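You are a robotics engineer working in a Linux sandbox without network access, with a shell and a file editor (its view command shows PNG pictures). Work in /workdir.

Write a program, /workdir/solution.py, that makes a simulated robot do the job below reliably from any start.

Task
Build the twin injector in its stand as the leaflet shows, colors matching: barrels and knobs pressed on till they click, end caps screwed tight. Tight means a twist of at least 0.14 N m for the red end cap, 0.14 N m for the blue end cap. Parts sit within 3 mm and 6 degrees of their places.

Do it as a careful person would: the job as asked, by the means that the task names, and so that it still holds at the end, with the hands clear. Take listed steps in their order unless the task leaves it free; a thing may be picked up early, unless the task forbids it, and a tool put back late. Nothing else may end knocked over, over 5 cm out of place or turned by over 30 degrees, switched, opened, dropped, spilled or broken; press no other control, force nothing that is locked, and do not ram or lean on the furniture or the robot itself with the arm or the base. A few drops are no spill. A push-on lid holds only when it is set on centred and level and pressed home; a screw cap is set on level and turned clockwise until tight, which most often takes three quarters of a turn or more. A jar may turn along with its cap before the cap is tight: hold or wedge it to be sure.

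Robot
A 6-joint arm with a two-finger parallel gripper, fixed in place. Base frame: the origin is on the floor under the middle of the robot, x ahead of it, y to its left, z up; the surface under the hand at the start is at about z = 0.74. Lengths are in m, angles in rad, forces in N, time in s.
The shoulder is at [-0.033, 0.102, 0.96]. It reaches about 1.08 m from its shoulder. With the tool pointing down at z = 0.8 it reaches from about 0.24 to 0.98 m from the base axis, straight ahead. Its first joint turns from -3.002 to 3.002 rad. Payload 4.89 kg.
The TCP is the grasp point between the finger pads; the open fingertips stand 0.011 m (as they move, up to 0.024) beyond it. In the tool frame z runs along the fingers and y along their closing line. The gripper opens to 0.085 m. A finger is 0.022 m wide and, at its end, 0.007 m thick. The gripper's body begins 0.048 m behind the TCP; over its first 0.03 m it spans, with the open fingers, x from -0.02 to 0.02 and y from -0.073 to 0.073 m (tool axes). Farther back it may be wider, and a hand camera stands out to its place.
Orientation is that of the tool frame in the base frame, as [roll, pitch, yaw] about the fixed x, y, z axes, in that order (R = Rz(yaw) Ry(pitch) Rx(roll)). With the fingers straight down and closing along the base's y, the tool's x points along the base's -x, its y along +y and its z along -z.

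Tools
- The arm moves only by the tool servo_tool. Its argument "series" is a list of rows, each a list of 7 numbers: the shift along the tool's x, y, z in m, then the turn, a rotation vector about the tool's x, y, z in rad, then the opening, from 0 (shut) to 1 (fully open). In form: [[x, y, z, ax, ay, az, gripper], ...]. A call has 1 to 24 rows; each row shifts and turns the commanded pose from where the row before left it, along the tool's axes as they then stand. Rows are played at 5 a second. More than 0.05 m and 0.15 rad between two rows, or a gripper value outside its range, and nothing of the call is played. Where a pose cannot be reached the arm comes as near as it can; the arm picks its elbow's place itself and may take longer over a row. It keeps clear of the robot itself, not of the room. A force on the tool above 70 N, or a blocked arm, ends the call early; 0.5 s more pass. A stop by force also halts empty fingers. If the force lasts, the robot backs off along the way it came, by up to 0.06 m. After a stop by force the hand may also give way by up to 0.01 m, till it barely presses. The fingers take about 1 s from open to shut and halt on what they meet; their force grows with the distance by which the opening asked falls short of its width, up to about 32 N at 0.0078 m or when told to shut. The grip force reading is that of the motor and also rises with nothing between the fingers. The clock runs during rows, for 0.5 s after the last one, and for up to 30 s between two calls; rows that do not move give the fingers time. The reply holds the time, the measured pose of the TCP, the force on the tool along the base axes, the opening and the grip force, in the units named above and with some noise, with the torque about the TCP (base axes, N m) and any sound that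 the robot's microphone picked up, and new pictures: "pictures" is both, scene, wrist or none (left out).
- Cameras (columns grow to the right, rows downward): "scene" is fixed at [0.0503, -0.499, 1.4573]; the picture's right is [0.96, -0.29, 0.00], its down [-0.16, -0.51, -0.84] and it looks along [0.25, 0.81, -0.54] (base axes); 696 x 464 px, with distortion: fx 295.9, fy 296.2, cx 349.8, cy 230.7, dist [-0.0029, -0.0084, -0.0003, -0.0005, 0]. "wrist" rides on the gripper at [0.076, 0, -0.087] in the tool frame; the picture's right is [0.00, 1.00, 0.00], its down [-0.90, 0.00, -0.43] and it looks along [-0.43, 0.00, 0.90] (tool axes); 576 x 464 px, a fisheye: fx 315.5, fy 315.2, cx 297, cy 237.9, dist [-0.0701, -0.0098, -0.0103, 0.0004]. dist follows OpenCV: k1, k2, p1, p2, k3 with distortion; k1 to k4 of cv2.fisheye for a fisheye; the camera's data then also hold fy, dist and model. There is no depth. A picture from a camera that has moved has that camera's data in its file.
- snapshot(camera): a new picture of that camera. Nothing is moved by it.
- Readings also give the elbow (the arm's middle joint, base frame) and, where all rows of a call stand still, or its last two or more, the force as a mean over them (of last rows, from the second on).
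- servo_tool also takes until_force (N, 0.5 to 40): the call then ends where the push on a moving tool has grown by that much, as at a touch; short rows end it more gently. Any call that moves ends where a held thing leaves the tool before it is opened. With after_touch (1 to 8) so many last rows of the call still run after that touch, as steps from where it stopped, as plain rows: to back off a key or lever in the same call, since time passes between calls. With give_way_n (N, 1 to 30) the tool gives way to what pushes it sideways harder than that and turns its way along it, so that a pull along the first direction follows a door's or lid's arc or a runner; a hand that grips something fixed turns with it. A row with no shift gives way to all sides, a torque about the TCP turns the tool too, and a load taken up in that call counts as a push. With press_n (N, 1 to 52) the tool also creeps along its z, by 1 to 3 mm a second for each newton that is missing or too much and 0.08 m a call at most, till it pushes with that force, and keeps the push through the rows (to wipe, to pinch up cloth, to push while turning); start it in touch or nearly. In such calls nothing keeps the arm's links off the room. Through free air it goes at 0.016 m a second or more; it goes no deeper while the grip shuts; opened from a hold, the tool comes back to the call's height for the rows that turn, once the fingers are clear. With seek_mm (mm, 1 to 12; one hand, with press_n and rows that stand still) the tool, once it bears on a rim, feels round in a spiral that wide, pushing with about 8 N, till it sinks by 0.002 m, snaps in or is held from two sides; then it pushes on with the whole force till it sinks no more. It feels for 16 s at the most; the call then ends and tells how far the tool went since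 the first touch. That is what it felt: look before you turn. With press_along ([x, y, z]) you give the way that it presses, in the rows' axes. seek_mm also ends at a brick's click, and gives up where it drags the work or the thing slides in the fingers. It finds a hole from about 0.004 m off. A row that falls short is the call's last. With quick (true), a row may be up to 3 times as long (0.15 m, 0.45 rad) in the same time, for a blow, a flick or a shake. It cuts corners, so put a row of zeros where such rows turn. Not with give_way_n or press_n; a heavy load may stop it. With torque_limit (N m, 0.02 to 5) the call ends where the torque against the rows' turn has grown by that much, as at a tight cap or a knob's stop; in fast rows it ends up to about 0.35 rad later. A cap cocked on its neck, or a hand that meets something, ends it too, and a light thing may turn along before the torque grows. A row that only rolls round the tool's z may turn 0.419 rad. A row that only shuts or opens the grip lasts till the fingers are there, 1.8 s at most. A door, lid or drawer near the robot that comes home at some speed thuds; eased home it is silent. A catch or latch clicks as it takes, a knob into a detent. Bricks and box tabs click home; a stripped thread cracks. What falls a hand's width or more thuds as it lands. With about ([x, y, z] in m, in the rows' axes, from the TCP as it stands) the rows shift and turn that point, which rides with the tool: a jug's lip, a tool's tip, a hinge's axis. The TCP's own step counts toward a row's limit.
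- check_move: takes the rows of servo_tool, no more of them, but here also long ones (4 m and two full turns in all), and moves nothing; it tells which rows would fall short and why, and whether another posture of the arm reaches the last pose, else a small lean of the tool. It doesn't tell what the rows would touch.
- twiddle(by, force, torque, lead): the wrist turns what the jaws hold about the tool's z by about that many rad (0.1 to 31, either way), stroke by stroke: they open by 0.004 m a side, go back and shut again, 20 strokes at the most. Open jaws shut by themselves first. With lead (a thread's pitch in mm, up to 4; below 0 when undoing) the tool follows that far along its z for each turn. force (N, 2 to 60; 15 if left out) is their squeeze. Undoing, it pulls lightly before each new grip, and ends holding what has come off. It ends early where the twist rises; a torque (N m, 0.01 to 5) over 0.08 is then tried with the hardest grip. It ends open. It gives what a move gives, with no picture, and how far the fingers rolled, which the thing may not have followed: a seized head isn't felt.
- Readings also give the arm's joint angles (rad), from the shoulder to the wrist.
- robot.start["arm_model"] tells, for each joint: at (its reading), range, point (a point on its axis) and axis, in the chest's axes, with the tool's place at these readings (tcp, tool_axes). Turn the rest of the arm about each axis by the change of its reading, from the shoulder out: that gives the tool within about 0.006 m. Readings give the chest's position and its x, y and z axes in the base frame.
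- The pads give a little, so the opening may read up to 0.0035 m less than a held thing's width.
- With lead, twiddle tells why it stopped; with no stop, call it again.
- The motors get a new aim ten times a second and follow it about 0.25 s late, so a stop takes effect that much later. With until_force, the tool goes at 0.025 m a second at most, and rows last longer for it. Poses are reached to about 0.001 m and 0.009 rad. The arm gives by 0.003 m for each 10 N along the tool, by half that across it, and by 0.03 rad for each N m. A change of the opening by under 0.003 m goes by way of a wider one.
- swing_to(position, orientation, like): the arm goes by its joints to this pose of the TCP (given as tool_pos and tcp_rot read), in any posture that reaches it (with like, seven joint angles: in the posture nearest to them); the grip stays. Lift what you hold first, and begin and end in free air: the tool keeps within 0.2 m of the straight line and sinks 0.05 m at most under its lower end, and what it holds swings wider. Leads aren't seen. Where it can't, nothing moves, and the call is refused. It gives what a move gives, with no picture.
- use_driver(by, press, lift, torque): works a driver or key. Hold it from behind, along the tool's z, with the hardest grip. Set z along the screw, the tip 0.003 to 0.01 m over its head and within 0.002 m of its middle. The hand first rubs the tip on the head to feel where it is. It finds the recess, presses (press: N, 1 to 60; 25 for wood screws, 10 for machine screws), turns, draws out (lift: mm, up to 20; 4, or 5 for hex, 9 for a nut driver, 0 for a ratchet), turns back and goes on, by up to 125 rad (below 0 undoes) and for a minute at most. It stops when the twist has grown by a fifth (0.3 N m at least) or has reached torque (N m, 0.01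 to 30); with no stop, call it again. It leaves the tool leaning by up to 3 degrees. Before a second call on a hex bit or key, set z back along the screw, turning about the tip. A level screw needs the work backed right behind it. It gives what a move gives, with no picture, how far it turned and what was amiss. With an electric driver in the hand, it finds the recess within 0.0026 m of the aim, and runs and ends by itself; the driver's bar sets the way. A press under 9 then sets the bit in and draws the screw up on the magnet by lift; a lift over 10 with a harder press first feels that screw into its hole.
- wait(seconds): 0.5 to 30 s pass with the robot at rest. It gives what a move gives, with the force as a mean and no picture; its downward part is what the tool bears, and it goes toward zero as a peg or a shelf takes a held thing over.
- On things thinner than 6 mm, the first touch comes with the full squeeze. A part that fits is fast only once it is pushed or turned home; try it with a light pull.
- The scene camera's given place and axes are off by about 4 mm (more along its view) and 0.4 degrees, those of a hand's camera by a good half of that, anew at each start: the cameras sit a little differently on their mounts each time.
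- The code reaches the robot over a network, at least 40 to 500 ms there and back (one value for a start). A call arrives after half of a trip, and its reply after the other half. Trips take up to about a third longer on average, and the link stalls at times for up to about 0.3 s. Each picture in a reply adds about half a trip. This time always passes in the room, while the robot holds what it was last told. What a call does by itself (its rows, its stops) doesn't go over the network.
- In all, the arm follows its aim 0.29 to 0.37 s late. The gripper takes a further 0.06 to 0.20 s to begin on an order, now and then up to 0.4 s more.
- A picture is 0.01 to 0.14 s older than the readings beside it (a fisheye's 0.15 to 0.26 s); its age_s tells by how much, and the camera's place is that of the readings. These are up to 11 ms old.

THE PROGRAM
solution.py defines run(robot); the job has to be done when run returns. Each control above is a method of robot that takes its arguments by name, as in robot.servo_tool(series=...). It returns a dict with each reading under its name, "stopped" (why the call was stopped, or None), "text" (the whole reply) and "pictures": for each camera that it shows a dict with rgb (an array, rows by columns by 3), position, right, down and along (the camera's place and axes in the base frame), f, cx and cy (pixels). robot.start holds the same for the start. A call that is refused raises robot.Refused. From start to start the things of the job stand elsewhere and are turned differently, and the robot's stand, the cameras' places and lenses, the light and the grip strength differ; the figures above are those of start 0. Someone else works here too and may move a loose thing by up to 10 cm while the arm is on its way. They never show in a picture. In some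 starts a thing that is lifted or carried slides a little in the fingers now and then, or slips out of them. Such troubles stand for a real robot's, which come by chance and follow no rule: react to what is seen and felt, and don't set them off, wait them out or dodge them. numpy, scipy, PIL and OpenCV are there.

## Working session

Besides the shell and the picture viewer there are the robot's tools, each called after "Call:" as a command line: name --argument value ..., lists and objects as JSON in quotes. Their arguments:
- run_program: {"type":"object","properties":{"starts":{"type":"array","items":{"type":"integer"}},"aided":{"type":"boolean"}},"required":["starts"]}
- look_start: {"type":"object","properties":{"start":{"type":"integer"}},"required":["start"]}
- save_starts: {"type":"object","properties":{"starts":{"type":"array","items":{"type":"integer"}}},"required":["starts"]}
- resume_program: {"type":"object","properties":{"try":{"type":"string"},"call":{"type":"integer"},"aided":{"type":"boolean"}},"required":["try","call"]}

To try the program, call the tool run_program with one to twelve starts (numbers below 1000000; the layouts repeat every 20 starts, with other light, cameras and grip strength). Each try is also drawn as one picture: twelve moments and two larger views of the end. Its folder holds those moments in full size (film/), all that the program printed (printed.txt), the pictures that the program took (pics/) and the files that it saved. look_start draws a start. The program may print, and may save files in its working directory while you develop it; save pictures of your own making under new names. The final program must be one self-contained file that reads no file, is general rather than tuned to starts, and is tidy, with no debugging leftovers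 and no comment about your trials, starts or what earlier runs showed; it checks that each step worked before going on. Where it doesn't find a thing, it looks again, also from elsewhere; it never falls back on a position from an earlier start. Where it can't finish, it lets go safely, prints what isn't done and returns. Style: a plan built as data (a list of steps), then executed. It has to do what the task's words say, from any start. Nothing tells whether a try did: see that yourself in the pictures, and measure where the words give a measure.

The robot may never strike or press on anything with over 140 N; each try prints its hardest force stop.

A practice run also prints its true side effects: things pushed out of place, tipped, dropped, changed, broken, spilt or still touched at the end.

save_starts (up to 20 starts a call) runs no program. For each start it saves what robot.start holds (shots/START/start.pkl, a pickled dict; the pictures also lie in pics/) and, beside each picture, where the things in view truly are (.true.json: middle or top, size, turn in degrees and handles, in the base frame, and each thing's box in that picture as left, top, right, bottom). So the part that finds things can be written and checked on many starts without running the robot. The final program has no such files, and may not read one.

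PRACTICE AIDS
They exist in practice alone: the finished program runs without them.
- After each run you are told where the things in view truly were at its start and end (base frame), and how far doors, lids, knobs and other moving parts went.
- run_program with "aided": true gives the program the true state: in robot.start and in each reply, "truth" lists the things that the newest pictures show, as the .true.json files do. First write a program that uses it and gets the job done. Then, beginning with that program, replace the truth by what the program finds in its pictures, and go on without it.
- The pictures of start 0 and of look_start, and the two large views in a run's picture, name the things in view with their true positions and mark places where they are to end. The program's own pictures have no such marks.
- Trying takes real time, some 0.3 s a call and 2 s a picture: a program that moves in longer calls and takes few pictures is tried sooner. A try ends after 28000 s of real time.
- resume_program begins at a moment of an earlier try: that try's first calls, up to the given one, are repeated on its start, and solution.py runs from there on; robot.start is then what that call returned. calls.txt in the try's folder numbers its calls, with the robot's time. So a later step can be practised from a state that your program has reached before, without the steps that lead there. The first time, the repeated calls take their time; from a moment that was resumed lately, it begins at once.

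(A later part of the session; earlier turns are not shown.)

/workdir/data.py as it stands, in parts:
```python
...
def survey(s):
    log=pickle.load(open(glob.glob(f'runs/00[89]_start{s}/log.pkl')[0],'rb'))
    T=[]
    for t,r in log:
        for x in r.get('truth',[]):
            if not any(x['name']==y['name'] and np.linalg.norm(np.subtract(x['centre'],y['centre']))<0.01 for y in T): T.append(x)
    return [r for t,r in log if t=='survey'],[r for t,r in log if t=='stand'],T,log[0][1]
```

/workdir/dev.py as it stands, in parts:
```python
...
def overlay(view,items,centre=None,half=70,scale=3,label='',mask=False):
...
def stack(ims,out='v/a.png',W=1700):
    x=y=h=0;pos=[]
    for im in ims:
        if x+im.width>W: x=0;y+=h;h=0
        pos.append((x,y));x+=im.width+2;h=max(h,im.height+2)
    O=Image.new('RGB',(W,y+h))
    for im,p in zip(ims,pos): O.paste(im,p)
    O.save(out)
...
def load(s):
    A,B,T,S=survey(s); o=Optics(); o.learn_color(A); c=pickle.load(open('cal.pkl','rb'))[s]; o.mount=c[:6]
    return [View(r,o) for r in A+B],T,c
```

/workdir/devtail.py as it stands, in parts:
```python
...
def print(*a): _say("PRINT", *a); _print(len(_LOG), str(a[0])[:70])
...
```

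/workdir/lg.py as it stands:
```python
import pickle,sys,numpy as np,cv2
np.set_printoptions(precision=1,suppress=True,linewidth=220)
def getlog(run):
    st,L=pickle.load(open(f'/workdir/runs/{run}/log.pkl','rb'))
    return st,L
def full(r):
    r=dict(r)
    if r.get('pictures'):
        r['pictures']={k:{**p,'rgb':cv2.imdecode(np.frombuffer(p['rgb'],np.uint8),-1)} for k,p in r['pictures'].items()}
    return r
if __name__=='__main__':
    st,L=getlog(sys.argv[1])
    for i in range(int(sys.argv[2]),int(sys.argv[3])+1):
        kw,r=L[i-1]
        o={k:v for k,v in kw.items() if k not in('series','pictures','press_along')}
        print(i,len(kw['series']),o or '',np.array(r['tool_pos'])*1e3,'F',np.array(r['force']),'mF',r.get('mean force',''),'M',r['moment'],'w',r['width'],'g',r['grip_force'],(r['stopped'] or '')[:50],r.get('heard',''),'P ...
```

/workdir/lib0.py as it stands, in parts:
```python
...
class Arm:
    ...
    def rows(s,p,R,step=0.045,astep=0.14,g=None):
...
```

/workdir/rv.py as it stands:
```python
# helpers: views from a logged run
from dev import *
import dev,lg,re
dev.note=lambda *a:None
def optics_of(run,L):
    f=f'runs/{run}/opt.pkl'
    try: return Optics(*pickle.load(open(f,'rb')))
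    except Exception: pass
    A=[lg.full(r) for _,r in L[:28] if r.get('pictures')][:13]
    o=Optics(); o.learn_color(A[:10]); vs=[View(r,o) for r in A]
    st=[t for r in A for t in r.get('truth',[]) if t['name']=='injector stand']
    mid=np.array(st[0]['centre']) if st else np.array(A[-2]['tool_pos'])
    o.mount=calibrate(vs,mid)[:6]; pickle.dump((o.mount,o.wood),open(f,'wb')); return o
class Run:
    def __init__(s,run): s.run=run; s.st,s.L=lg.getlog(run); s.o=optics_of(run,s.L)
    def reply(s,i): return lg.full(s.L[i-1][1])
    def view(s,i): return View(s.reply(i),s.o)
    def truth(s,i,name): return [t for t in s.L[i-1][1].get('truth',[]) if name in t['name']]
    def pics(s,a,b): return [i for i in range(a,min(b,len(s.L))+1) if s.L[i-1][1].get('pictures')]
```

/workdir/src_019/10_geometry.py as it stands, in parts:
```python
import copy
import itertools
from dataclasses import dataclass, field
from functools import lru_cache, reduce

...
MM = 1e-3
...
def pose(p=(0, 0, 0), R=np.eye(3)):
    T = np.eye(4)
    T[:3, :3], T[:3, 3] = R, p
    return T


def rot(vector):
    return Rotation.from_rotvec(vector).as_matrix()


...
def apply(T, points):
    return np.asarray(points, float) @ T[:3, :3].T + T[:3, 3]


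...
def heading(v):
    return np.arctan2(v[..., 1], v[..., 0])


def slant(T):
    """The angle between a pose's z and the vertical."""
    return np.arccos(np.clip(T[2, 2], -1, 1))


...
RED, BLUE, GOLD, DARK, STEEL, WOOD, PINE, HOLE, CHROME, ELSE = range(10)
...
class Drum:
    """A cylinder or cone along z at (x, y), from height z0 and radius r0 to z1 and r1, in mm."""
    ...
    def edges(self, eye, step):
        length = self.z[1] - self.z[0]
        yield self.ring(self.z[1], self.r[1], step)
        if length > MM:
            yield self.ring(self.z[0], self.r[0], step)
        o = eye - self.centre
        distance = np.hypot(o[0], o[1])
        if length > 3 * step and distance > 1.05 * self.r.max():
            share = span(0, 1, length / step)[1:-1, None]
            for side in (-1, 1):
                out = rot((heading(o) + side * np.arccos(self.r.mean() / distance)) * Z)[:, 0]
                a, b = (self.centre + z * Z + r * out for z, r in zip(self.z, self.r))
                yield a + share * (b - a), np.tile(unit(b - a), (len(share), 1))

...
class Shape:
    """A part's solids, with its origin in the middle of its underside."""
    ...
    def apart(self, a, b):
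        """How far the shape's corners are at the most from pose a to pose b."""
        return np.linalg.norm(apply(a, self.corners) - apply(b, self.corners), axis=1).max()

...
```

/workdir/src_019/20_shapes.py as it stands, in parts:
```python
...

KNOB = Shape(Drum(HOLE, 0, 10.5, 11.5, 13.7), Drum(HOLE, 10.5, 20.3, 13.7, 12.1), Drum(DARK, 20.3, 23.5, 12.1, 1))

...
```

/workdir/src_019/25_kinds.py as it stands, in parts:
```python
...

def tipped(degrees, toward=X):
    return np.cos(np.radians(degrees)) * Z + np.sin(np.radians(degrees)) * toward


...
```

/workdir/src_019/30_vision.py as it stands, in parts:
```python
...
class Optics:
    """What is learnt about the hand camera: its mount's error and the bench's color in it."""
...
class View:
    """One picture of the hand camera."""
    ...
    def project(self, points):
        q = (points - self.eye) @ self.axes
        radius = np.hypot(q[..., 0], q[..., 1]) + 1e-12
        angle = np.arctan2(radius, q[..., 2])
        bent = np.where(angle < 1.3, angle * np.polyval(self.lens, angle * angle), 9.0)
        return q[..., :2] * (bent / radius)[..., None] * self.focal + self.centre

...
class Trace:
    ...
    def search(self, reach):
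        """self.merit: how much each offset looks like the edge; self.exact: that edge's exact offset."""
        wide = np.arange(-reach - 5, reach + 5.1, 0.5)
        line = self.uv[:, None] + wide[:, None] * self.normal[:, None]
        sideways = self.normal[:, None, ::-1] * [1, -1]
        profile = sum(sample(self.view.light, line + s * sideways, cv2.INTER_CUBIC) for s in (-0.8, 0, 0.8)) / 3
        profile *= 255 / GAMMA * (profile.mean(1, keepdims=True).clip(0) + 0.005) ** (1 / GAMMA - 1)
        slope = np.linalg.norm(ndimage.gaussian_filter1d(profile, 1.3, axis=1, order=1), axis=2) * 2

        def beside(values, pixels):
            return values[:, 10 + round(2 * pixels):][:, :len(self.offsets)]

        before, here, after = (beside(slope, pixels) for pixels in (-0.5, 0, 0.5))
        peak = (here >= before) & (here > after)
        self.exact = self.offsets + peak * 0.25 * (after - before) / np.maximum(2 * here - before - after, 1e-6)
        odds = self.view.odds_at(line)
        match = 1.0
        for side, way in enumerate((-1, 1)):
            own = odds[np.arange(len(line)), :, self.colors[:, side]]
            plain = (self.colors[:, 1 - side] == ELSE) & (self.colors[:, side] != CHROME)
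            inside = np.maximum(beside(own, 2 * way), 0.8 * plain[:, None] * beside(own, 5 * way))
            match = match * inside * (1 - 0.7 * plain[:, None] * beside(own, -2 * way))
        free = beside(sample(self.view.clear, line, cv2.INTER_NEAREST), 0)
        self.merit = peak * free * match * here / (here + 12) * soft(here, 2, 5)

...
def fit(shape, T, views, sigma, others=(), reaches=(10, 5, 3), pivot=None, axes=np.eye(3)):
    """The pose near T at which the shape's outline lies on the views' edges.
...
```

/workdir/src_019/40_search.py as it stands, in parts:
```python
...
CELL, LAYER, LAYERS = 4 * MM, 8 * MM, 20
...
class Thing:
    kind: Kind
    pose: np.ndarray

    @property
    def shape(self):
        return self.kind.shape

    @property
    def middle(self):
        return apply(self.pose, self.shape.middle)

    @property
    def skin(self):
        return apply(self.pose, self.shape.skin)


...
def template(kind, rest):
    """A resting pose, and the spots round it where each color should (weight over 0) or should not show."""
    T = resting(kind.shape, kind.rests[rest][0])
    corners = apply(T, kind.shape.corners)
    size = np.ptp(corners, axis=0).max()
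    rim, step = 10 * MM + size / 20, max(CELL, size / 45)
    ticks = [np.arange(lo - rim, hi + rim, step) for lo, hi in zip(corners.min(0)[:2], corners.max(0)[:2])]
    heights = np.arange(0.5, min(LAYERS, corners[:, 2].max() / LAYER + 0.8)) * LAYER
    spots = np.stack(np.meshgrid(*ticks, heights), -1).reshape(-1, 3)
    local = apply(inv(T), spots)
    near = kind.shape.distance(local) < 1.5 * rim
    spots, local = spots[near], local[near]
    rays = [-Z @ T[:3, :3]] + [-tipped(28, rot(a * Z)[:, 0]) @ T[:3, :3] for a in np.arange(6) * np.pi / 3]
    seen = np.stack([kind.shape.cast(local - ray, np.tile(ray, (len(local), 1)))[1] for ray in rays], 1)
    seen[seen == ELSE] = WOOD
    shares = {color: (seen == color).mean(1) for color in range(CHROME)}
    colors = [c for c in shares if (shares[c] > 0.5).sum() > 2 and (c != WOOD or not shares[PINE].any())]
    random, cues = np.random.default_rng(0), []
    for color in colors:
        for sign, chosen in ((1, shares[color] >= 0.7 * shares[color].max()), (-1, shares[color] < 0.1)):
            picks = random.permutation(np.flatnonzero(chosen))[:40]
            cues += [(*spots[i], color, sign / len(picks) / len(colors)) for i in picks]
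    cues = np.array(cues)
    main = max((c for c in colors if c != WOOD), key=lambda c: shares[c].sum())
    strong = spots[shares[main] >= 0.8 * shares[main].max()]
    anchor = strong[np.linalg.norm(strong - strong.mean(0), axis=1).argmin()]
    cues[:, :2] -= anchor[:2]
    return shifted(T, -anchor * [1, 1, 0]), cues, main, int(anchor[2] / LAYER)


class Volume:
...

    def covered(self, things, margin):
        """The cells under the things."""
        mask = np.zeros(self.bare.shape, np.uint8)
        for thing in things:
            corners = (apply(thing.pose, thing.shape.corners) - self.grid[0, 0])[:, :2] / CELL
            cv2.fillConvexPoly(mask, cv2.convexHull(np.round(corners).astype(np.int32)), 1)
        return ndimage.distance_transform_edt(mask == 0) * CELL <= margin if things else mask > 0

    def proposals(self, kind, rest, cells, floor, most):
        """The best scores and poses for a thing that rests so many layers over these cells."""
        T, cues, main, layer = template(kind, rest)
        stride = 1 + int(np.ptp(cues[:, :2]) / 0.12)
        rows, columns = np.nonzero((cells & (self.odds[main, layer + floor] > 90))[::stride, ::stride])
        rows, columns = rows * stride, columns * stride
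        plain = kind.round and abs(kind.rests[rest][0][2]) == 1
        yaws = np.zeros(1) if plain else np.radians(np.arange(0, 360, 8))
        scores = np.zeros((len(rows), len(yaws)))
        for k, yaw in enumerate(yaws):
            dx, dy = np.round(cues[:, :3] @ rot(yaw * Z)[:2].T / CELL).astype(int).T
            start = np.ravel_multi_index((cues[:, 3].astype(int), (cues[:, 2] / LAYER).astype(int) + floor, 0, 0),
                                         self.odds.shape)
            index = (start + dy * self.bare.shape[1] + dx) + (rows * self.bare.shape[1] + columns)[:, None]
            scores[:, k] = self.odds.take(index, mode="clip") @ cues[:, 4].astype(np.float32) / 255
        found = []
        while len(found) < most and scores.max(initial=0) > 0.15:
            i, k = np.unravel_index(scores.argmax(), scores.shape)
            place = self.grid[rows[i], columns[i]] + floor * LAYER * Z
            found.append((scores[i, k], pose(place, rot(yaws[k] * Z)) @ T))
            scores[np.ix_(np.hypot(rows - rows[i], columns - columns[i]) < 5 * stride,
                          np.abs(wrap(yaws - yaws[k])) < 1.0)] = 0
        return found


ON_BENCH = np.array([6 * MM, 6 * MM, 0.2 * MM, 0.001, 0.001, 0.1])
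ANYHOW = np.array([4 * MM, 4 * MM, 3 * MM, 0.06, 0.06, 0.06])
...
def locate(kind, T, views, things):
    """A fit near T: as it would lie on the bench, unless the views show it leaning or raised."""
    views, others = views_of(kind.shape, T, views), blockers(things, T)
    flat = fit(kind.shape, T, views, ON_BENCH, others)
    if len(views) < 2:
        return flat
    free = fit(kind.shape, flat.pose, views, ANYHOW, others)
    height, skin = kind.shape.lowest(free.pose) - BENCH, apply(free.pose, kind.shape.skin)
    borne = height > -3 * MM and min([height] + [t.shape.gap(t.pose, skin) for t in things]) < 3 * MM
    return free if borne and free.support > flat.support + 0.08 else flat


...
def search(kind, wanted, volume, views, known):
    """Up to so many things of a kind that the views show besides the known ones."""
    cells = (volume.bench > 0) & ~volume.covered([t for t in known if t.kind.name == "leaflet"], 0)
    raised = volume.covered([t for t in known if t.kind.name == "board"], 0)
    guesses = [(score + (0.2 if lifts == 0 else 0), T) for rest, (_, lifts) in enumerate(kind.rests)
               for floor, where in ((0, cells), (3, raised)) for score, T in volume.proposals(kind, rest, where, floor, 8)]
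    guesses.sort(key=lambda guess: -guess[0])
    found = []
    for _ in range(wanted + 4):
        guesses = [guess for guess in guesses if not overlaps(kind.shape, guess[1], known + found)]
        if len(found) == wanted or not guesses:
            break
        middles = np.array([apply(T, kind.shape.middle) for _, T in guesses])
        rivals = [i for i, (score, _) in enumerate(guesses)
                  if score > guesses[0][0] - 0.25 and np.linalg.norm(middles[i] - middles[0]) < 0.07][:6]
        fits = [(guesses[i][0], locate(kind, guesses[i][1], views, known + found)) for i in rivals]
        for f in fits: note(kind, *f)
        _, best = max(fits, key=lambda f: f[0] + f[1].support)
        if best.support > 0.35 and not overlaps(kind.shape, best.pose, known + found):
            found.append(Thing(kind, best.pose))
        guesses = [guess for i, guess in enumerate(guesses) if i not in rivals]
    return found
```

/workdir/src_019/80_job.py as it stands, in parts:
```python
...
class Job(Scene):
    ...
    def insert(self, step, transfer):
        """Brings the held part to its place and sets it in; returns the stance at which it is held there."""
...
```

```bash
cd /workdir; cat t_inhand.py; cat t_det.py; cat t_off.py; cat data.py; ls runs | tail -40; cat runs/019_start2/notes.txt | grep -v cand | tail -40 | cut -c1-170
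```

```text
from rv import *
import glob
TN={'blending block':'block','red barrel':'red barrel','blue barrel':'blue barrel','red end cap':'red cap','blue end cap':'blue cap','gold yoke':'yoke','plunger':'plunger','push-on knob':'knob'}
def cases(run):
    R=Run(run); out=[]
    calls=[int(m.group(1)) for m in re.finditer(r'\[(\d+)\] load ',open(f'runs/{run}/notes.txt').read())]
    for i in calls:
        r=R.L[i-1][1]; p=np.array(r['tool_pos'])
        c=[(np.linalg.norm((np.array(t['centre'])-p)*[1,1,.4]),t) for t in r['truth'] if t['name'] in TN]
        d,t=min(c,key=lambda x:x[0])
        if d>0.05 or t['tilt']>0: continue
        k=KINDS[TN[t['name']]]
        T=pose([*t['centre'][:2],np.mean(t['foot_top_z'])-k.shape.middle[2]],rot(np.radians(t['yaw'])*Z))
        out.append((run,i,k.name,T,R.reply(i),R.o))
    return out
if __name__=='__main__':
    C=[c for s in (1,2,3,5,6,12,15,17) for c in cases(f'019_start{s}')]
    C=[c for n in TN.values() for c in [c for c in C if c[2]==n][::1 if n=='knob' else 2][:24]]
    pickle.dump([(a,b,c,d,e,(o.mount,o.wood)) for a,b,c,d,e,o in C],open('inhand.pkl','wb')); print(len(C))
from dev import *
import dev
TN={'leaflet':'leaflet','stand':'injector stand','board':'barrel board','block':'blending block','red barrel':'red barrel','blue barrel':'blue barrel','red cap':'red end cap','blue cap':'blue end cap','yoke':'gold yoke','plunger':'plunger','knob':'push-on knob'}
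notes=[]
dev.note=lambda k,s,r: notes.append((k,s,r))
for s in map(int,sys.argv[1:]):
    V,T,c=load(s); V=V[:10]; t0=time.time()
    vol=Volume(V,(0.55,0.05),0.85); t1=time.time(); known=[]; out=[]
    for k in KINDS.values():
        notes.clear(); F=search(k,k.count,vol,V,known); known+=F
        tr=[x for x in T if x['name']==TN[k.name]]
        d=lambda P:min(np.linalg.norm((apply(P,k.shape.middle)-x['centre'])[:2]) for x in tr)*1e3
        lim=25 if k.name=='leaflet' else 5
        good=[(sc,r) for _,sc,r in notes if any(r.pose is f.pose for f in F)]
        bad=[(sc,r) for _,sc,r in notes if d(r.pose)>lim+5 and not overlaps(k.shape,r.pose,F)]
        flag='' if len(F)==k.count and all(d(f.pose)<lim for f in F) else '!!!'
        for f in F:
            if k.name in('stand','board','block','leaflet'):
                e=np.degrees(wrap(heading(f.pose[:3,0])-np.radians(tr[0]['yaw'])))
                if abs(e)>3: flag+=f' YAW{e:.0f}'
            if k.name!='leaflet' and abs(np.degrees(slant(f.pose))-min(tr,key=lambda x:np.linalg.norm(f.middle-x['centre']))['tilt'])>3: flag+=f' TILT{np.degrees(slant(f.pose)):.0f}'
        out.append(k.name.replace(' ','')[:7]+flag+' '+'/'.join(f'{sc*100:.0f},{r.support*100:.0f}' for sc,r in good)+(f'({bad[0][0]*100:.0f},{bad[0][1].support*100:.0f})' if bad else ''))
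    print(s,f'{t1-t0:.0f}s {time.time()-t1:.0f}s',' | '.join(out),flush=True)
from dev import *
import dev
dev.note=lambda *a:None
class R:
    def __init__(s,st): s.start=st
def mk(s):
    A,B,T,S=survey(s); j=Job(R(S)); K,bare,bench,grid=pickle.load(open(f'lay/{s}.pkl','rb'))
    for n,P in K:
        if n=='knob': P=pose([*apply(P,KNOB.middle)[:2],BENCH])
        j.things.append(Thing(KINDS[n],P))
    inland = ndimage.distance_transform_edt(bench) * CELL > 0.09
    j.room = grid[::5, ::5][(inland & ndimage.binary_erosion(bare, iterations=12))[::5, ::5]]
    j.wanted=[]
    return j
if __name__=='__main__':
  for s in map(int,sys.argv[1:]):
    j=mk(s); out=[]; t0=time.time(); cur=j.arm.aim
    for step in PLAN:
        for it in range(4):
            t1=time.time()
            try: tr,final=j.choose(step)
            except Trouble as e: out.append(f'{step.part}:FAIL'); final=None; break
            src,dst=tr.source.part@tr.hold.tool,tr.target.part@tr.hold.tool
            sp=j.space(tr.thing); load=Load(tr.thing.kind,tr.hold,inv(tr.hold.tool)); w=load.width
            g=[sp.gaps(T,j.chain.solve([T])[0][0],st.opening).min()*1e3 for T,st in ((src,tr.source),(dst,tr.target))]
            try:
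                j.space().route(cur,shifted(src,tr.source.rise*Z),tr.source.opening,None)
                legs=sp.route(shifted(src,tr.source.rise*Z),shifted(dst,tr.target.rise*Z),round(w,3),load); rt=''
            except Trouble: rt='NOROUTE'
            cur=shifted(dst,tr.target.rise*Z)
            ls,ld=180-np.degrees(slant(src)),180-np.degrees(slant(dst))
            if ls>3 or ld>3 or not final or g[0]<12 or rt or time.time()-t1>8 or tr.hold.cost>0: out.append(f"{step.part}{'' if final else '>B'}[l{ls:.0f}/{ld:.0f} g{g[0]:.0f}/{g[1]:.0f} h{tr.hold.cost:.1f} c{tr.cost:.1f} {time.time()-t1:.0f}s{rt}]")
            if final: break
            tr.thing.pose=tr.target.part
        if final is None: break
        j.things=j.besides(tr.thing); st=j.stand(); place=np.array([step.x,0,step.seat])*MM
        st.kind=Kind('stand',Shape(*st.shape.solids,*(x.moved(place) for x in tr.thing.shape.solids)),st.kind.rests)
    print(s,f'{time.time()-t0:.0f}s',' '.join(out),flush=True)
import pickle,glob,numpy as np
def survey(s):
    log=pickle.load(open(glob.glob(f'runs/00[89]_start{s}/log.pkl')[0],'rb'))
    T=[]
    for t,r in log:
        for x in r.get('truth',[]):
            if not any(x['name']==y['name'] and np.linalg.norm(np.subtract(x['centre'],y['centre']))<0.01 for y in T): T.append(x)
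    return [r for t,r in log if t=='survey'],[r for t,r in log if t=='stand'],T,log[0][1]
008_start2
008_start3
008_start4
008_start5
008_start6
008_start7
008_start8
008_start9
009_start10
009_start11
009_start12
009_start13
009_start14
009_start15
009_start16
009_start17
009_start18
009_start19
010_start17
011_start17
012_start11
013_start11
014_start11
015_start11
016_start11
017_start11
018_start11
018_start8
019_start0
019_start1
019_start12
019_start15
019_start17
019_start2
019_start3
019_start4
019_start5
019_start6
019_start7
019_start9
[439] check stand s0.74 n1592 d[ 0.2 -0.5 -0. ] r[-1.8 -1.3  1. ]
[439] check board s0.97 n808 d[-0.1 -0.2 -0.3] r[-0.1  0.2  1.5]
[439] found knob [976.3 192.4 740. ] t0.0 y0.0
[439] == transfer knob final (0, 0, 10.5) h1.3 c2.6 from [974.3 186.7 773.1] t165.0 y-110.0 to [775.2  64.7 993.7] t164.7 y131.3 43 43
[442] target knob s0.90 n111 d[ 0.8  0.5 -0. ] r[-0.  -0.  -4.3]
[444] target knob s0.79 n179 d[-0.6 -0.2 -0.1] r[-0.1  0.  -7.1]
[446]      call 11 {'until_force': 6} [975.3 187.8 776.5] F [ 0.6 -0.2  0.1] Mz -0.02 w 0.0434   
[450] load knob s0.56 n139 d[-6.4 -0.1  7.4] r[  0.  -38.2  -0. ]
[452] load knob s0.65 n140 d[-1.8  0.2  2.1] r[ -0.  -25.8   0. ]
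[452] stand s0.77 n779 d[-0.   0.3 -0. ] r[-0.4 -0.3  0.3] [755.5  85.8 739.4] t0.4 y-48.7
[456]      call 3 {'until_force': 4} [ 769.7   71.  1004.8] F [-0.4 -0.1 -0.5] Mz 0.01 w 0.027   
[457]      call 8 {'press_n': 5.0} [ 770.    71.2 1004. ] F [ 0.4 -0.3  5. ] Mz 0.0 w 0.027   
[460]      call 8 {'press_n': 5.0} [ 770.    70.8 1004. ] F [ 0.5 -1.7  6.9] Mz -0.01 w 0.027   
[460] sink 0.93
[461]      call 8 {'press_n': 10.0} [ 770.3   71.5 1002.2] F [-0.8  0.7 10.3] Mz 0.01 w 0.027   
[462]      call 8 {'press_n': 15.0} [ 769.8   71.7 1001.3] F [-2.4  2.1 15.1] Mz 0.0 w 0.027   
[463]      call 8 {'press_n': 19.0} [769.7  72.4 997.2] F [-3.   3.3 16.7] Mz 0.02 w 0.027   
[464]      call 8 {'press_n': 22.0} [770.1  72.7 997.1] F [-1.9  3.8 21.7] Mz 0.0 w 0.027   
[465]      call 8 {'press_n': 26.0} [770.1  72.5 996.9] F [-1.5  3.2 26.4] Mz 0.01 w 0.027   
[466]      call 8 {'press_n': 31.0} [770.4  72.5 996.9] F [-1.5  3.8 30.5] Mz -0.01 w 0.027   
[467]      call 8 {'press_n': 37.0} [770.6  72.5 995.8] F [-0.3  3.6 36.6] Mz -0.02 w 0.027   
[467] PRINT knob on the blue side: the knob did not click
[472] load knob s0.64 n136 d[-2.3 -0.  -1.5] r[  0.  -18.6   0. ]
[474]      call 8 {'until_force': 3} [212.4 568.  775.5] F [0.2 0.3 0.7] Mz -0.01 w 0.027 stopped in row 8: the force on the tool changed by as much a  
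[477] check knob s0.69 n162 d[ 3.  -1.1  0. ] r[ 0.1 -0.  -2.4]
[477] == transfer knob final (0, 0, 10.5) h0.7 c0.9 from [223.  581.2 768.6] t179.7 y-120.2 to [779.1  60.6 994.6] t179.6 y131.3 43 43
[479] target knob s0.92 n116 d[-0.4 -1.9  0. ] r[-0.   0.  -8.6]
[481] target knob s0.82 n175 d[0.1 1.3 0.1] r[ 0.  -0.  -2.8]
[483]      call 11 {'until_force': 6} [222.8 581.6 770.2] F [0.1 0.6 0.1] Mz 0.03 w 0.0431   
[486] load knob s0.83 n130 d[-1.1 -0.1 -0.8] r[ -0. -47.  -0.]
[489] load knob s0.75 n127 d[-0.3  0.4 -1.9] r[  0.1 -37.1   0. ]
[489] stand s0.45 n735 d[ 1.8 -2.6 -0. ] r[ 0.4 -0.3 -3.5] [757.3  83.2 739.4] t0.4 y-48.9
[491]      call 3 {'until_force': 4} [781.9  56.4 997.5] F [-0.4  0.2  0.4] Mz -0.02 w 0.0267 stopped in row 3: the force on the tool changed by as much a  
[492]      call 8 {'press_n': 5.0} [781.8  56.3 997.4] F [0.3 0.4 5.3] Mz 0.01 w 0.0267   
[494]      call 1 {'until_force': 4} [782.   56.3 994.2] F [-0.3 -0.6 -0.2] Mz 0.01 w 0.0267   
[495]      call 8 {'press_n': 5.0} [782.4  55.8 989.9] F [-0.9  0.   5.8] Mz 0.02 w 0.0267  snap 
[495] sink -2.49
[500] built knob s0.74 n181 d[-0.1  0.7 -0.5] r[ 0.1  0.1 -0. ]
[500] stand s0.54 n782 d[-0.5  0.8  0. ] r[ 0.1 -0.   5.4] [756.8  84.  739.4] t0.4 y-48.6
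[501] PRINT The injector is built.
```

View /workdir/start0/pics/000_scene.png

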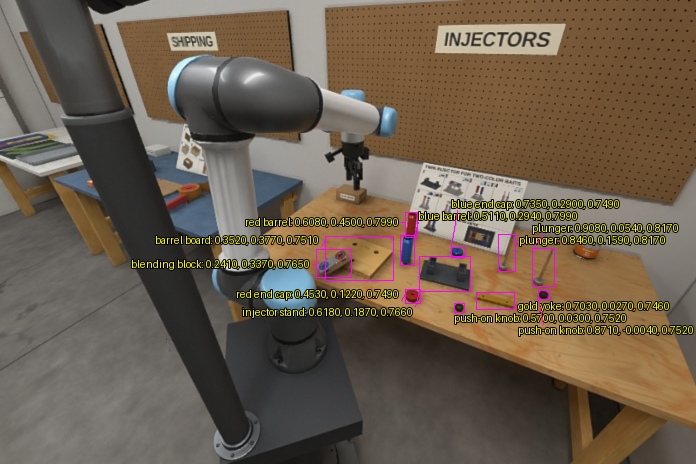

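```bash
cd /workdir; export OMP_NUM_THREADS=1 OPENBLAS_NUM_THREADS=1; rm -f v/*.png; cat > t_knob.py <<'E'
from rv import *
C=[c for c in pickle.load(open('inhand.pkl','rb')) if c[2]=='knob']
K2=Shape(Drum(HOLE,0,4,8.5,11.6),Drum(HOLE,4,11.5,11.6,13.7),Drum(HOLE,11.5,19,13.7,12.3),Drum(DARK,19,23.5,12.3,5))
ims=[]
for run,i,n,T,r,o in C[:24:2]:
    v=View(r,Optics(*o))
    v.rgb=(255*(v.rgb/255)**0.6).astype(np.uint8)
    ims.append(overlay(v,[],centre=v.project(apply(T,KNOB.middle)),half=50,scale=4,label=f'{run} {i} {np.degrees(slant(v.tool)):.0f}'))
stack(ims)
print(C[0][4]['truth'][:0],[t for t in C[0][4]['truth'] if 'knob' in t['name']])
E
python3 t_knob.py
```

```text
[] [{'name': 'push-on knob', 'centre': [0.814, -0.087, 0.8], 'size': [0.028, 0.028, 0.023], 'yaw': 98.0, 'tilt': 0, 'foot_top_z': [0.788, 0.811]}, {'name': 'push-on knob', 'centre': [0.977, 0.193, 0.752], 'size': [0.028, 0.028, 0.023], 'yaw': 53.0, 'tilt': 0, 'foot_top_z': [0.74, 0.763]}]
```

View /workdir/v/a.png

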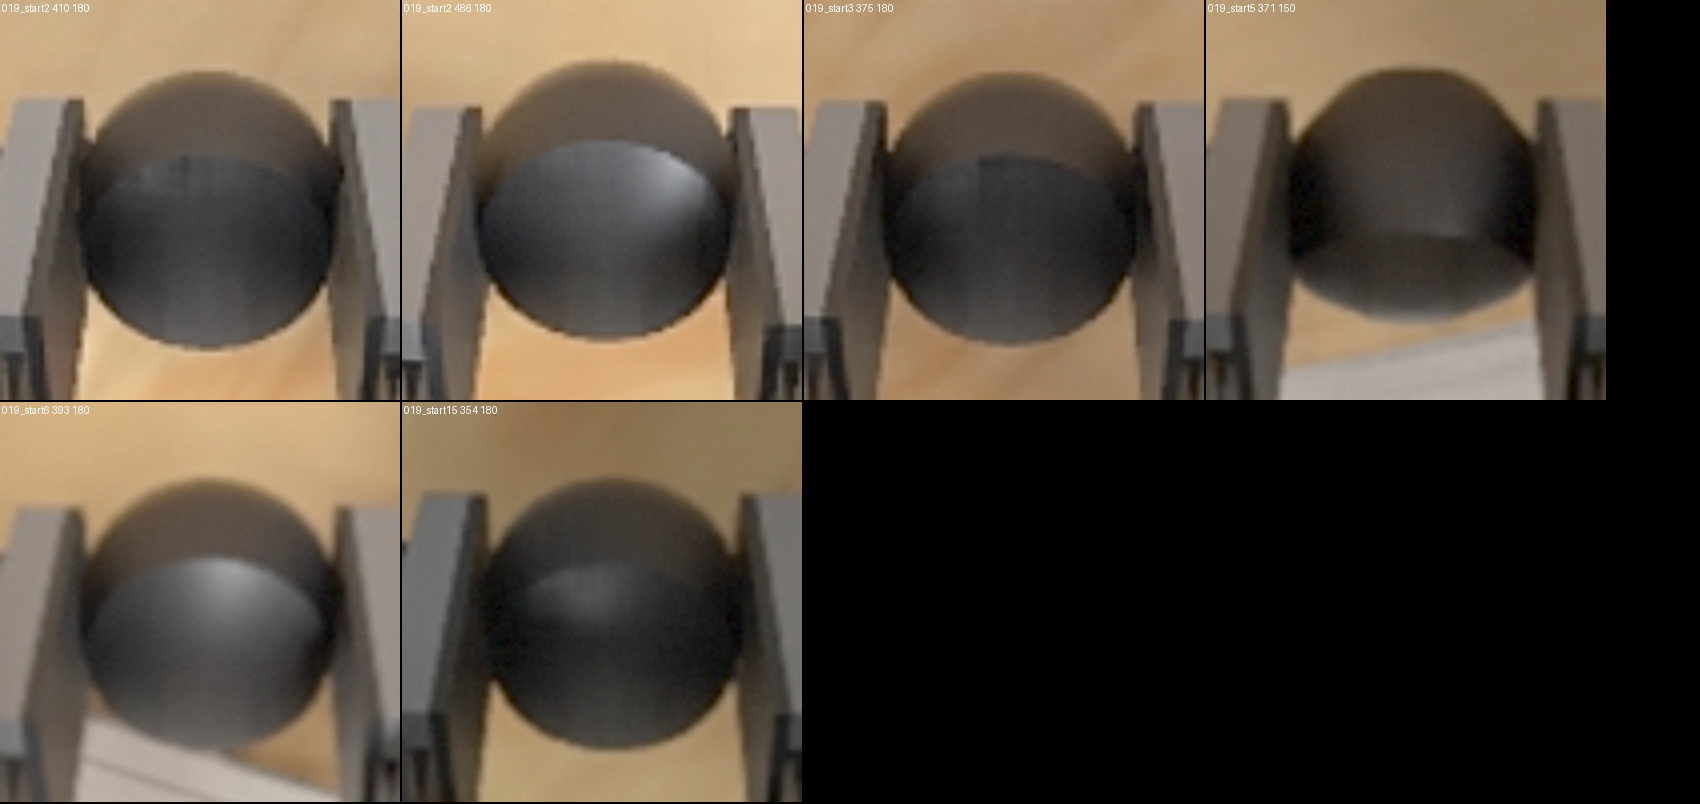

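```bash
cd /workdir; export OMP_NUM_THREADS=1 OPENBLAS_NUM_THREADS=1; rm -f v/*.png; cat > t_knob.py <<'E'
from rv import *
C=[c for c in pickle.load(open('inhand.pkl','rb')) if c[2]=='knob']
V=[(View(r,Optics(*o)),T) for run,i,n,T,r,o in C]
print(len(V),[round(np.degrees(slant(v.tool))) for v,T in V])
def mk(p): return Shape(Drum(HOLE,0,p[1],p[0],p[2]),Drum(HOLE,p[1],p[3],p[2],p[4]),Drum(HOLE,p[3],p[5],p[4],p[6]),Drum(DARK,p[5],23.4,p[6],p[7]))
sig=np.array([.5*MM,.5*MM,.3*MM,.005,.005,.001])
def sc(p,det=False):
    S=mk(p); F=[fit(S,T,[v],sig,reaches=(4,3)) for v,T in V]
    if det: print([f'{f.support:.2f}{(f.pose[:3,3]-T[:3,3])*1e3}' for f,(v,T) in zip(F,V)])
    return np.mean([f.support*(2 if slant(v.tool)<3 else 1)-0.05*np.linalg.norm(f.pose[:3,3]-T[:3,3])*1e3 for f,(v,T) in zip(F,V)])
p=np.array([7.5,7,12,14,13.7,20.3,12.3,1.]);b=sc(p,True);print(b)
for st in (1.5,.8,.4):
  for it in range(2):
    for k in range(7):
        for s in (-1,1):
            q=p.copy();q[k]+=s*st*(1 if k in(0,1,3) else .4)
            if max(q[2],q[4],q[6])>13.9 or not 0<q[1]<q[3]-1<q[5]-2<21: continue
            x=sc(q)
            if x>b: p,b=q,x
  print(p,b,flush=True)
sc(p,True)
S=mk(p);ims=[]
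for v,T in V:
    f=fit(S,T,[v],sig,reaches=(4,3)); v.rgb=(255*(v.rgb/255)**0.6).astype(np.uint8)
    ims.append(overlay(v,[(S,f.pose)],half=50,scale=4))
stack(ims[:8])
E
timeout 550 python3 t_knob.py
```

```text
11 [180, 165, 180, 180, 180, 165, 150, 180, 180, 180, 180]
['0.53[-0.8  0.5  0.1]', '0.43[-0.4 -0.5 -0.1]', '0.62[-0.8 -1.2 -0. ]', '0.39[-0.9  0.8 -0.1]', '0.41[-0.8  0.  -0.1]', '0.67[0.2 0.5 0.1]', '0.45[-0.4 -0.2 -0.2]', '0.49[-1.2  0.5 -0.2]', '0.34[-0.  -0.2  0.1]', '0.43[-0.2  0.6 -0. ]', '0.38[-0.2  0.6 -0. ]']
0.568259083370659
[ 9.   5.5 12.6 11.  13.7 20.3 11.7  1. ] 0.9863273734137291
[ 9.   6.3 12.6 11.8 13.7 20.3 11.7  1. ] 0.9976440109263701
[ 9.   5.9 12.6 11.4 13.7 20.3 11.9  1. ] 1.0193736821862336
['0.86[0.3 0.3 0.1]', '0.77[-0.2  0.1 -0.1]', '0.97[-0.2 -0.3 -0.1]', '0.87[-0.   0.9  0.1]', '0.83[0.1 0.2 0.2]', '0.94[0.8 0.5 0.1]', '0.69[ 0.1  0.3 -0.1]', '0.80[-0.1  0.3 -0.1]', '0.80[0.7 0.3 0.3]', '0.77[0.8 0.6 0.3]', '0.82[0.8 0.7 0.3]']
```

View /workdir/v/a.png

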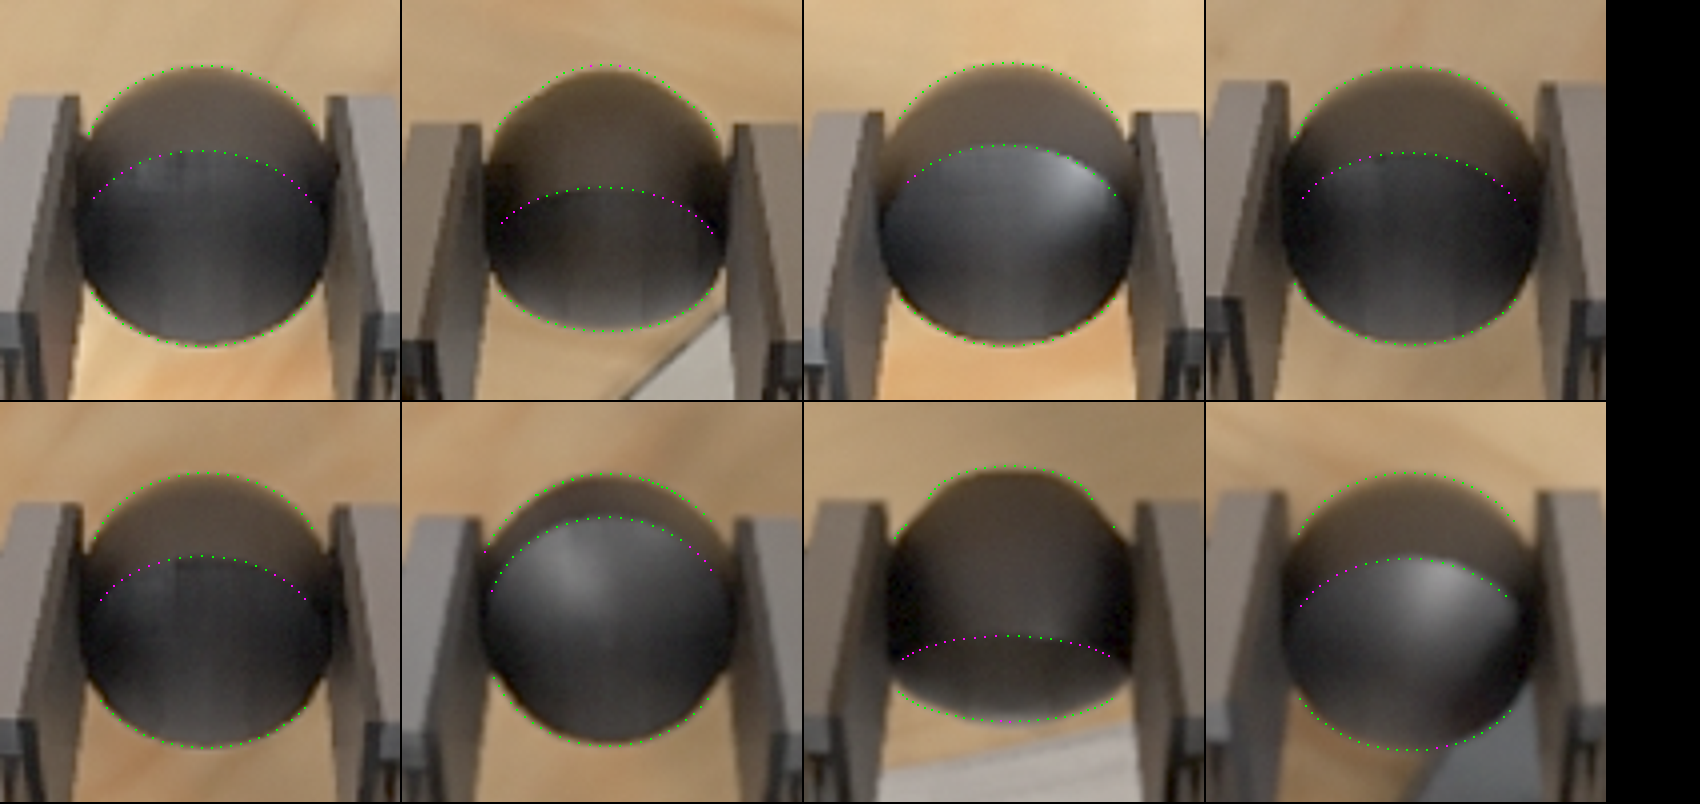

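```bash
cd /workdir; export OMP_NUM_THREADS=1 OPENBLAS_NUM_THREADS=1; cat > /tmp/a.py <<'E'
import sys; sys.path.insert(0,'/workdir')
import lg,glob,collections,numpy as np
from data import survey
H=collections.Counter();S=collections.Counter()
for d in sorted(glob.glob('runs/01[89]_*')):
    st,L=lg.getlog(d[5:])
    for i,(kw,r) in enumerate(L):
        if 'heard' in r: H[str(r['heard'])]+=1
        if r['stopped']: S[r['stopped'].split(':',1)[-1][:70]]+=1
        if r['stopped'] and 'asked' not in r['stopped']: print(d,i+1,r['stopped'][:100],r['width'],L[i+1][1]['width'] if i+1<len(L) else '')
print(H);print(S)
N=collections.Counter()
for s in range(20):
    A,B,T,st=survey(s)
    for t in T: N[t['name']]+=1
    print(s,[(t['name'][:9],t['foot_top_z'][0],t['tilt']) for t in T if t['foot_top_z'][0]!=0.74 or t['tilt']>0 and 'leaf' not in t['name']],end='; ')
print(N)
E
python3 /tmp/a.py; grep -h "check leaflet\|check board\|check stand" runs/019*/notes.txt | awk '{print $3,$4}' | sort | awk '{s=substr($2,2)+0; n[$1]++; if(s<0.35) b[$1]++} END{for(k in n) print k,n[k],b[k]}'
```

```text
runs/018_start8 108 stopped in row 7: the held thing left the tool; the commanded pose is now the measured one 0.0001 0.0001
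runs/018_start8 144 stopped in row 7: the held thing left the tool; the commanded pose is now the measured one 0.0 0.0
runs/018_start8 324 stopped in row 10: the held thing left the tool; the commanded pose is now the measured one 0.0001 0.0001
runs/019_start1 342 stopped in row 1: the held thing left the tool; the commanded pose is now the measured one 0.0 0.0
runs/019_start12 81 stopped in row 3: the held thing left the tool; the commanded pose is now the measured one 0.0 0.0
Counter({'snap': 32, 'thud': 1, 'pop': 1})
Counter({' the force on the tool changed by as much as was asked; the commanded ': 302, ' the torque grew by the amount asked; the commanded pose is now the me': 18, ' the held thing left the tool; the commanded pose is now the measured ': 5})
0 [('blending ', 0.721, 21)]; 1 [('blending ', 0.721, 22)]; 2 []; 3 [('blending ', 0.721, 21)]; 4 [('blending ', 0.74, 90)]; 5 []; 6 []; 7 [('blending ', 0.742, 0), ('red barre', 0.732, 90)]; 8 [('blending ', 0.739, 1)]; 9 []; 10 []; 11 []; 12 [('blending ', 0.721, 21)]; 13 []; 14 [('blending ', 0.721, 21)]; 15 [('blue barr', 0.738, 90)]; 16 [('blending ', 0.721, 21)]; 17 []; 18 []; 19 []; Counter({'plunger': 40, 'push-on knob': 40, 'injector stand': 20, 'blending block': 20, 'gold yoke': 20, 'red barrel': 20, 'red end cap': 20, 'blue barrel': 20, 'blue end cap': 20, 'barrel board': 20, 'leaflet': 20, 'seal carton': 15, 'seal grease tin': 1})
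stand 33 
board 28 
leaflet 18 
```

```bash
cd /workdir; for s in 3 6 15; do grep -A14 "load knob" runs/019_start$s/notes.txt | grep "call.*press\|STOP\|stopped in\|sink\|load knob" | tail -14 | sed -e "s/stopped in row \([0-9]*\): the force on the tool changed[^ ]* by as much a/STOP\1/" | cut -c1-130; echo; done; ls start0/pics shots 2>/dev/null | head -30
```

```text
[347]      call 3 {'until_force': 4} [621.5 247.8 995.9] F [-0.4 -0.5  0.3] Mz 0.02 w 0.0276 STOP3  
[348]      call 8 {'press_n': 5.0} [621.6 248.  995.7] F [-0.2 -1.4  6.6] Mz -0.02 w 0.0276   
[352]      call 8 {'press_n': 5.0} [621.3 248.3 995.7] F [ 0.6 -0.3  6. ] Mz 0.04 w 0.0276   
[352] sink 4.64
[355] load knob s0.58 n133 d[ 1.4  0.  -1.7] r[-0.1 21.5 -0. ]
[359]      call 8 {'press_n': 5.0} [621.6 249.3 988.1] F [1.4 0.9 4. ] Mz 0.03 w 0.0276  snap 
[359] sink -1.15
[375] load knob s0.64 n126 d[-2.9  0.3  3.8] r[  0. -37.   0.]
[377] load knob s0.52 n133 d[-0.3  0.  -1.4] r[  0.1 -19.3   0. ]
[384]      call 3 {'until_force': 4} [575.7 193.7 998.5] F [ 0.5 -0.4  0. ] Mz 0.0 w 0.0268 STOP3  
[385]      call 8 {'press_n': 5.0} [575.3 194.1 998.3] F [-1.1  0.3  4.8] Mz 0.01 w 0.0268   
[387]      call 8 {'press_n': 5.0} [575.8 194.9 995.8] F [0.4 0.1 1.3] Mz 0.02 w 0.0268   
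[389]      call 8 {'press_n': 5.0} [576.7 194.4 990.8] F [0.3 2.3 2.7] Mz 0.01 w 0.0268  snap 
[389] sink -3.18

[366] load knob s0.60 n131 d[-3.4  0.3  4.1] r[  0.1 -38.5   0. ]
[368] load knob s0.57 n125 d[-0.8 -0.   0.1] r[-0.  -5.4 -0. ]
[373]      call 8 {'press_n': 5.0} [888.   53.6 994.9] F [ 0.4 -0.9  5.3] Mz 0.05 w 0.0271   
[377]      call 8 {'press_n': 5.0} [888.3  53.9 989. ] F [0.3 1.2 0.1] Mz -0.02 w 0.0271   
[377] sink -2.22
[378]      call 8 {'press_n': 10.0} [888.8  53.9 987.2] F [ 0.   1.5 10.2] Mz 0.01 w 0.0271  snap 
[393] load knob s0.68 n132 d[-3.   0.5  3.2] r[  0.2 -39.1   0. ]
[395] load knob s0.60 n132 d[-1.2 -0.2  0.4] r[ -0.  -10.7  -0. ]
[398]      call 8 {'press_n': 5.0} [846.6  -4.5 989.6] F [-0.6  0.2  4.7] Mz -0.02 w 0.0275  snap 
[398] sink -2.65

[329] load knob s0.54 n134 d[-3.9  0.5  4.2] r[  0.  -27.9   0. ]
[331] load knob s0.60 n131 d[ 2.  -0.1 -1.7] r[ 0.  14.7  0. ]
[335]      call 8 {'press_n': 5.0} [647.9 116.6 988.3] F [1.8 0.3 4.1] Mz -0.01 w 0.0275  snap 
[335] sink -2.04
[354] load knob s0.59 n132 d[-3.6  0.2  2.8] r[  0.  -17.9  -0. ]
[356] load knob s0.53 n130 d[ 0.6  0.  -0.6] r[ 0.   4.6 -0. ]
[362]      call 3 {'until_force': 4} [574.8 104.1 995.8] F [0.1 1.1 0.4] Mz -0.03 w 0.0277 STOP3  
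[363]      call 8 {'press_n': 5.0} [575.3 104.  995.6] F [0.6 0.3 4.6] Mz 0.04 w 0.0277   
[366]      call 1 {'until_force': 4} [575.  104.7 995.7] F [ 0.2 -0.2  0. ] Mz -0.01 w 0.0277 STOP1  
[367]      call 8 {'press_n': 5.0} [575.  104.  991.7] F [3.3 1.3 0.2] Mz -0.02 w 0.0277   
[369]      call 8 {'press_n': 5.0} [575.5 104.7 988.2] F [-0.1 -0.1  5. ] Mz -0.01 w 0.0277  snap 
[369] sink -2.13

shots:
0
1
10
11
12
13
14
15
16
17
18
19
2
3
4
5
6
7
8
9

start0/pics:
000_scene.json
000_scene.png
000_wrist.json
000_wrist.png
```

```bash
cd /workdir; python3 - <<'E'
import re
def sub(f,a,b):
    s=open(f).read(); assert s.count(a)==1,(f,a,s.count(a)); open(f,'w').write(s.replace(a,b))
sub('src/10_geometry.py','import itertools\n','import itertools\nfrom contextlib import suppress\n')
sub('src/10_geometry.py','''def slant(T):''','''def toward(angle):
    return np.array([np.cos(angle), np.sin(angle), 0.0])


def slant(T):''')
sub('src/20_shapes.py' if 'KNOB = ' in open('src/20_shapes.py').read() else 'src/10_geometry.py',
 'KNOB = Shape(Drum(HOLE, 0, 10.5, 11.5, 13.7), Drum(HOLE, 10.5, 20.3, 13.7, 12.1), Drum(DARK, 20.3, 23.5, 12.1, 1))',
 'KNOB = Shape(Drum(HOLE, 0, 5.9, 9, 12.6), Drum(HOLE, 5.9, 11.4, 12.6, 13.7),\n             Drum(HOLE, 11.4, 20.3, 13.7, 11.9), Drum(DARK, 20.3, 23.4, 11.9, 1))')
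sub('src/10_geometry.py','out = rot((heading(o) + side * np.arccos(self.r.mean() / distance)) * Z)[:, 0]','out = toward(heading(o) + side * np.arccos(self.r.mean() / distance))')
sub('src/25_kinds.py','''def tipped(degrees, toward=X):
    return np.cos(np.radians(degrees)) * Z + np.sin(np.radians(degrees)) * toward''','''def tipped(degrees, way=X):
    return np.cos(np.radians(degrees)) * Z + np.sin(np.radians(degrees)) * way''')
sub('src/30_vision.py','''        match = 1.0
        for side, way in enumerate((-1, 1)):
            own = odds[np.arange(len(line)), :, self.colors[:, side]]
            plain = (self.colors[:, 1 - side] == ELSE) & (self.colors[:, side] != CHROME)
            inside = np.maximum(beside(own, 2 * way), 0.8 * plain[:, None] * beside(own, 5 * way))
''','''        match, mirrored = 1.0, 0.6 * (1 - odds[..., [RED, BLUE]].max(-1))
        for side, way in enumerate((-1, 1)):
            own = odds[np.arange(len(line)), :, self.colors[:, side]]
            alike = np.maximum(own, mirrored * (self.colors[:, side, None] == STEEL))
            plain = (self.colors[:, 1 - side] == ELSE) & (self.colors[:, side] != CHROME)
            inside = np.maximum(beside(alike, 2 * way), 0.8 * plain[:, None] * beside(own, 5 * way))
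''')
f='src/40_search.py'
sub(f,'''    pose: np.ndarray

    @property
    def shape''','''    pose: np.ndarray
    inspected: bool = False

    @property
    def shape''')
sub(f,'tipped(28, rot(a * Z)[:, 0])','tipped(28, toward(a))')
sub(f,'''    def proposals(self, kind, rest, cells, floor, most):
        """The best scores and poses for a thing that rests so many layers over these cells."""
        T, cues, main, layer = template(kind, rest)
        stride = 1 + int(np.ptp(cues[:, :2]) / 0.12)
''','''    def proposals(self, kind, rest, cells, height, most=8):
        """The best scores and poses for a thing that rests so high over these cells."""
        T, cues, main, layer = template(kind, rest)
        floor, stride = round(height / LAYER), 1 + int(np.ptp(cues[:, :2]) / 0.12)
''')
sub(f,'place = self.grid[rows[i], columns[i]] + floor * LAYER * Z','place = self.grid[rows[i], columns[i]] + height * Z')
sub(f,'ON_BENCH = np.array([6 * MM, 6 * MM, 0.2 * MM, 0.001, 0.001, 0.1])','FLOORS = {"board": 22 * MM, "stand": 11.7 * MM}\nLEVEL = np.array([6 * MM, 6 * MM, 0, 0, 0, 0.1])')
sub(f,'''    flat = fit(kind.shape, T, views, ON_BENCH, others)
    if len(views) < 2:
        return flat
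''','''    flat = fit(kind.shape, T, views, LEVEL, others)
    if len(views) < 2 or kind.name in FLOORS:
        return flat
''')
sub(f,'''    return free if borne and free.support > flat.support + 0.08 else flat''','''    differs = kind.shape.apart(free.pose, flat.pose) > 3 * MM
    return free if borne and differs and free.support > flat.support + 0.08 else flat''')
sub(f,'''    cells = (volume.bench > 0) & ~volume.covered([t for t in known if t.kind.name == "leaflet"], 0)
    raised = volume.covered([t for t in known if t.kind.name == "board"], 0)
    guesses = [(score + (0.2 if lifts == 0 else 0), T) for rest, (_, lifts) in enumerate(kind.rests)
               for floor, where in ((0, cells), (3, raised)) for score, T in volume.proposals(kind, rest, where, floor, 8)]
''','''    floors = [((volume.bench > 0) & ~volume.covered([t for t in known if t.kind.name == "leaflet"]), 0.0)]
    floors += [(volume.covered([t]), FLOORS[t.kind.name]) for t in known if t.kind.name in FLOORS and kind.grips]
    guesses = [(score + (0.2 if lifts == 0 else 0), T) for rest, (_, lifts) in enumerate(kind.rests)
               for cells, height in floors for score, T in volume.proposals(kind, rest, cells, height)]
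''')
sub(f,'''    def covered(self, things, margin):''','''    def covered(self, things):''')
sub(f,'''        return ndimage.distance_transform_edt(mask == 0) * CELL <= margin if things else mask > 0''','''        return mask > 0''')
sub(f,'''        _, best = max(fits, key=lambda f: f[0] + f[1].support)
        if best.support > 0.35 and not overlaps''','''        score, best = max(fits, key=lambda f: f[0] + f[1].support)
        if best.support > max(0.35, 0.85 - score) and not overlaps''')
E
export OMP_NUM_THREADS=1 OPENBLAS_NUM_THREADS=1; (python3 t_det.py 0 1 2 3 4 5 6 7 8 9 > /tmp/d0.txt 2>&1 &) ; (python3 t_det.py 10 11 12 13 14 15 16 17 18 19 > /tmp/d1.txt 2>&1 &); sleep 45; cat /tmp/d0.txt /tmp/d1.txt
```

```text
0 6s 24s leaflet 92,96 | stand 90,81 | board 86,90 | block 74,73 | redbarr 75,84 | bluebar 84,76 | redcap 97,92 | bluecap 91,96 | yoke 82,90 | plunger 78,94/74,92 | knob 79,82/70,88
10 6s 25s leaflet 90,95 | stand 99,85 | board 84,78 | block 72,82 | redbarr 82,76 | bluebar 83,72 | redcap 92,97 | bluecap 89,94 | yoke 77,84 | plunger 84,93/75,92(56,17) | knob 77,82/71,86
```

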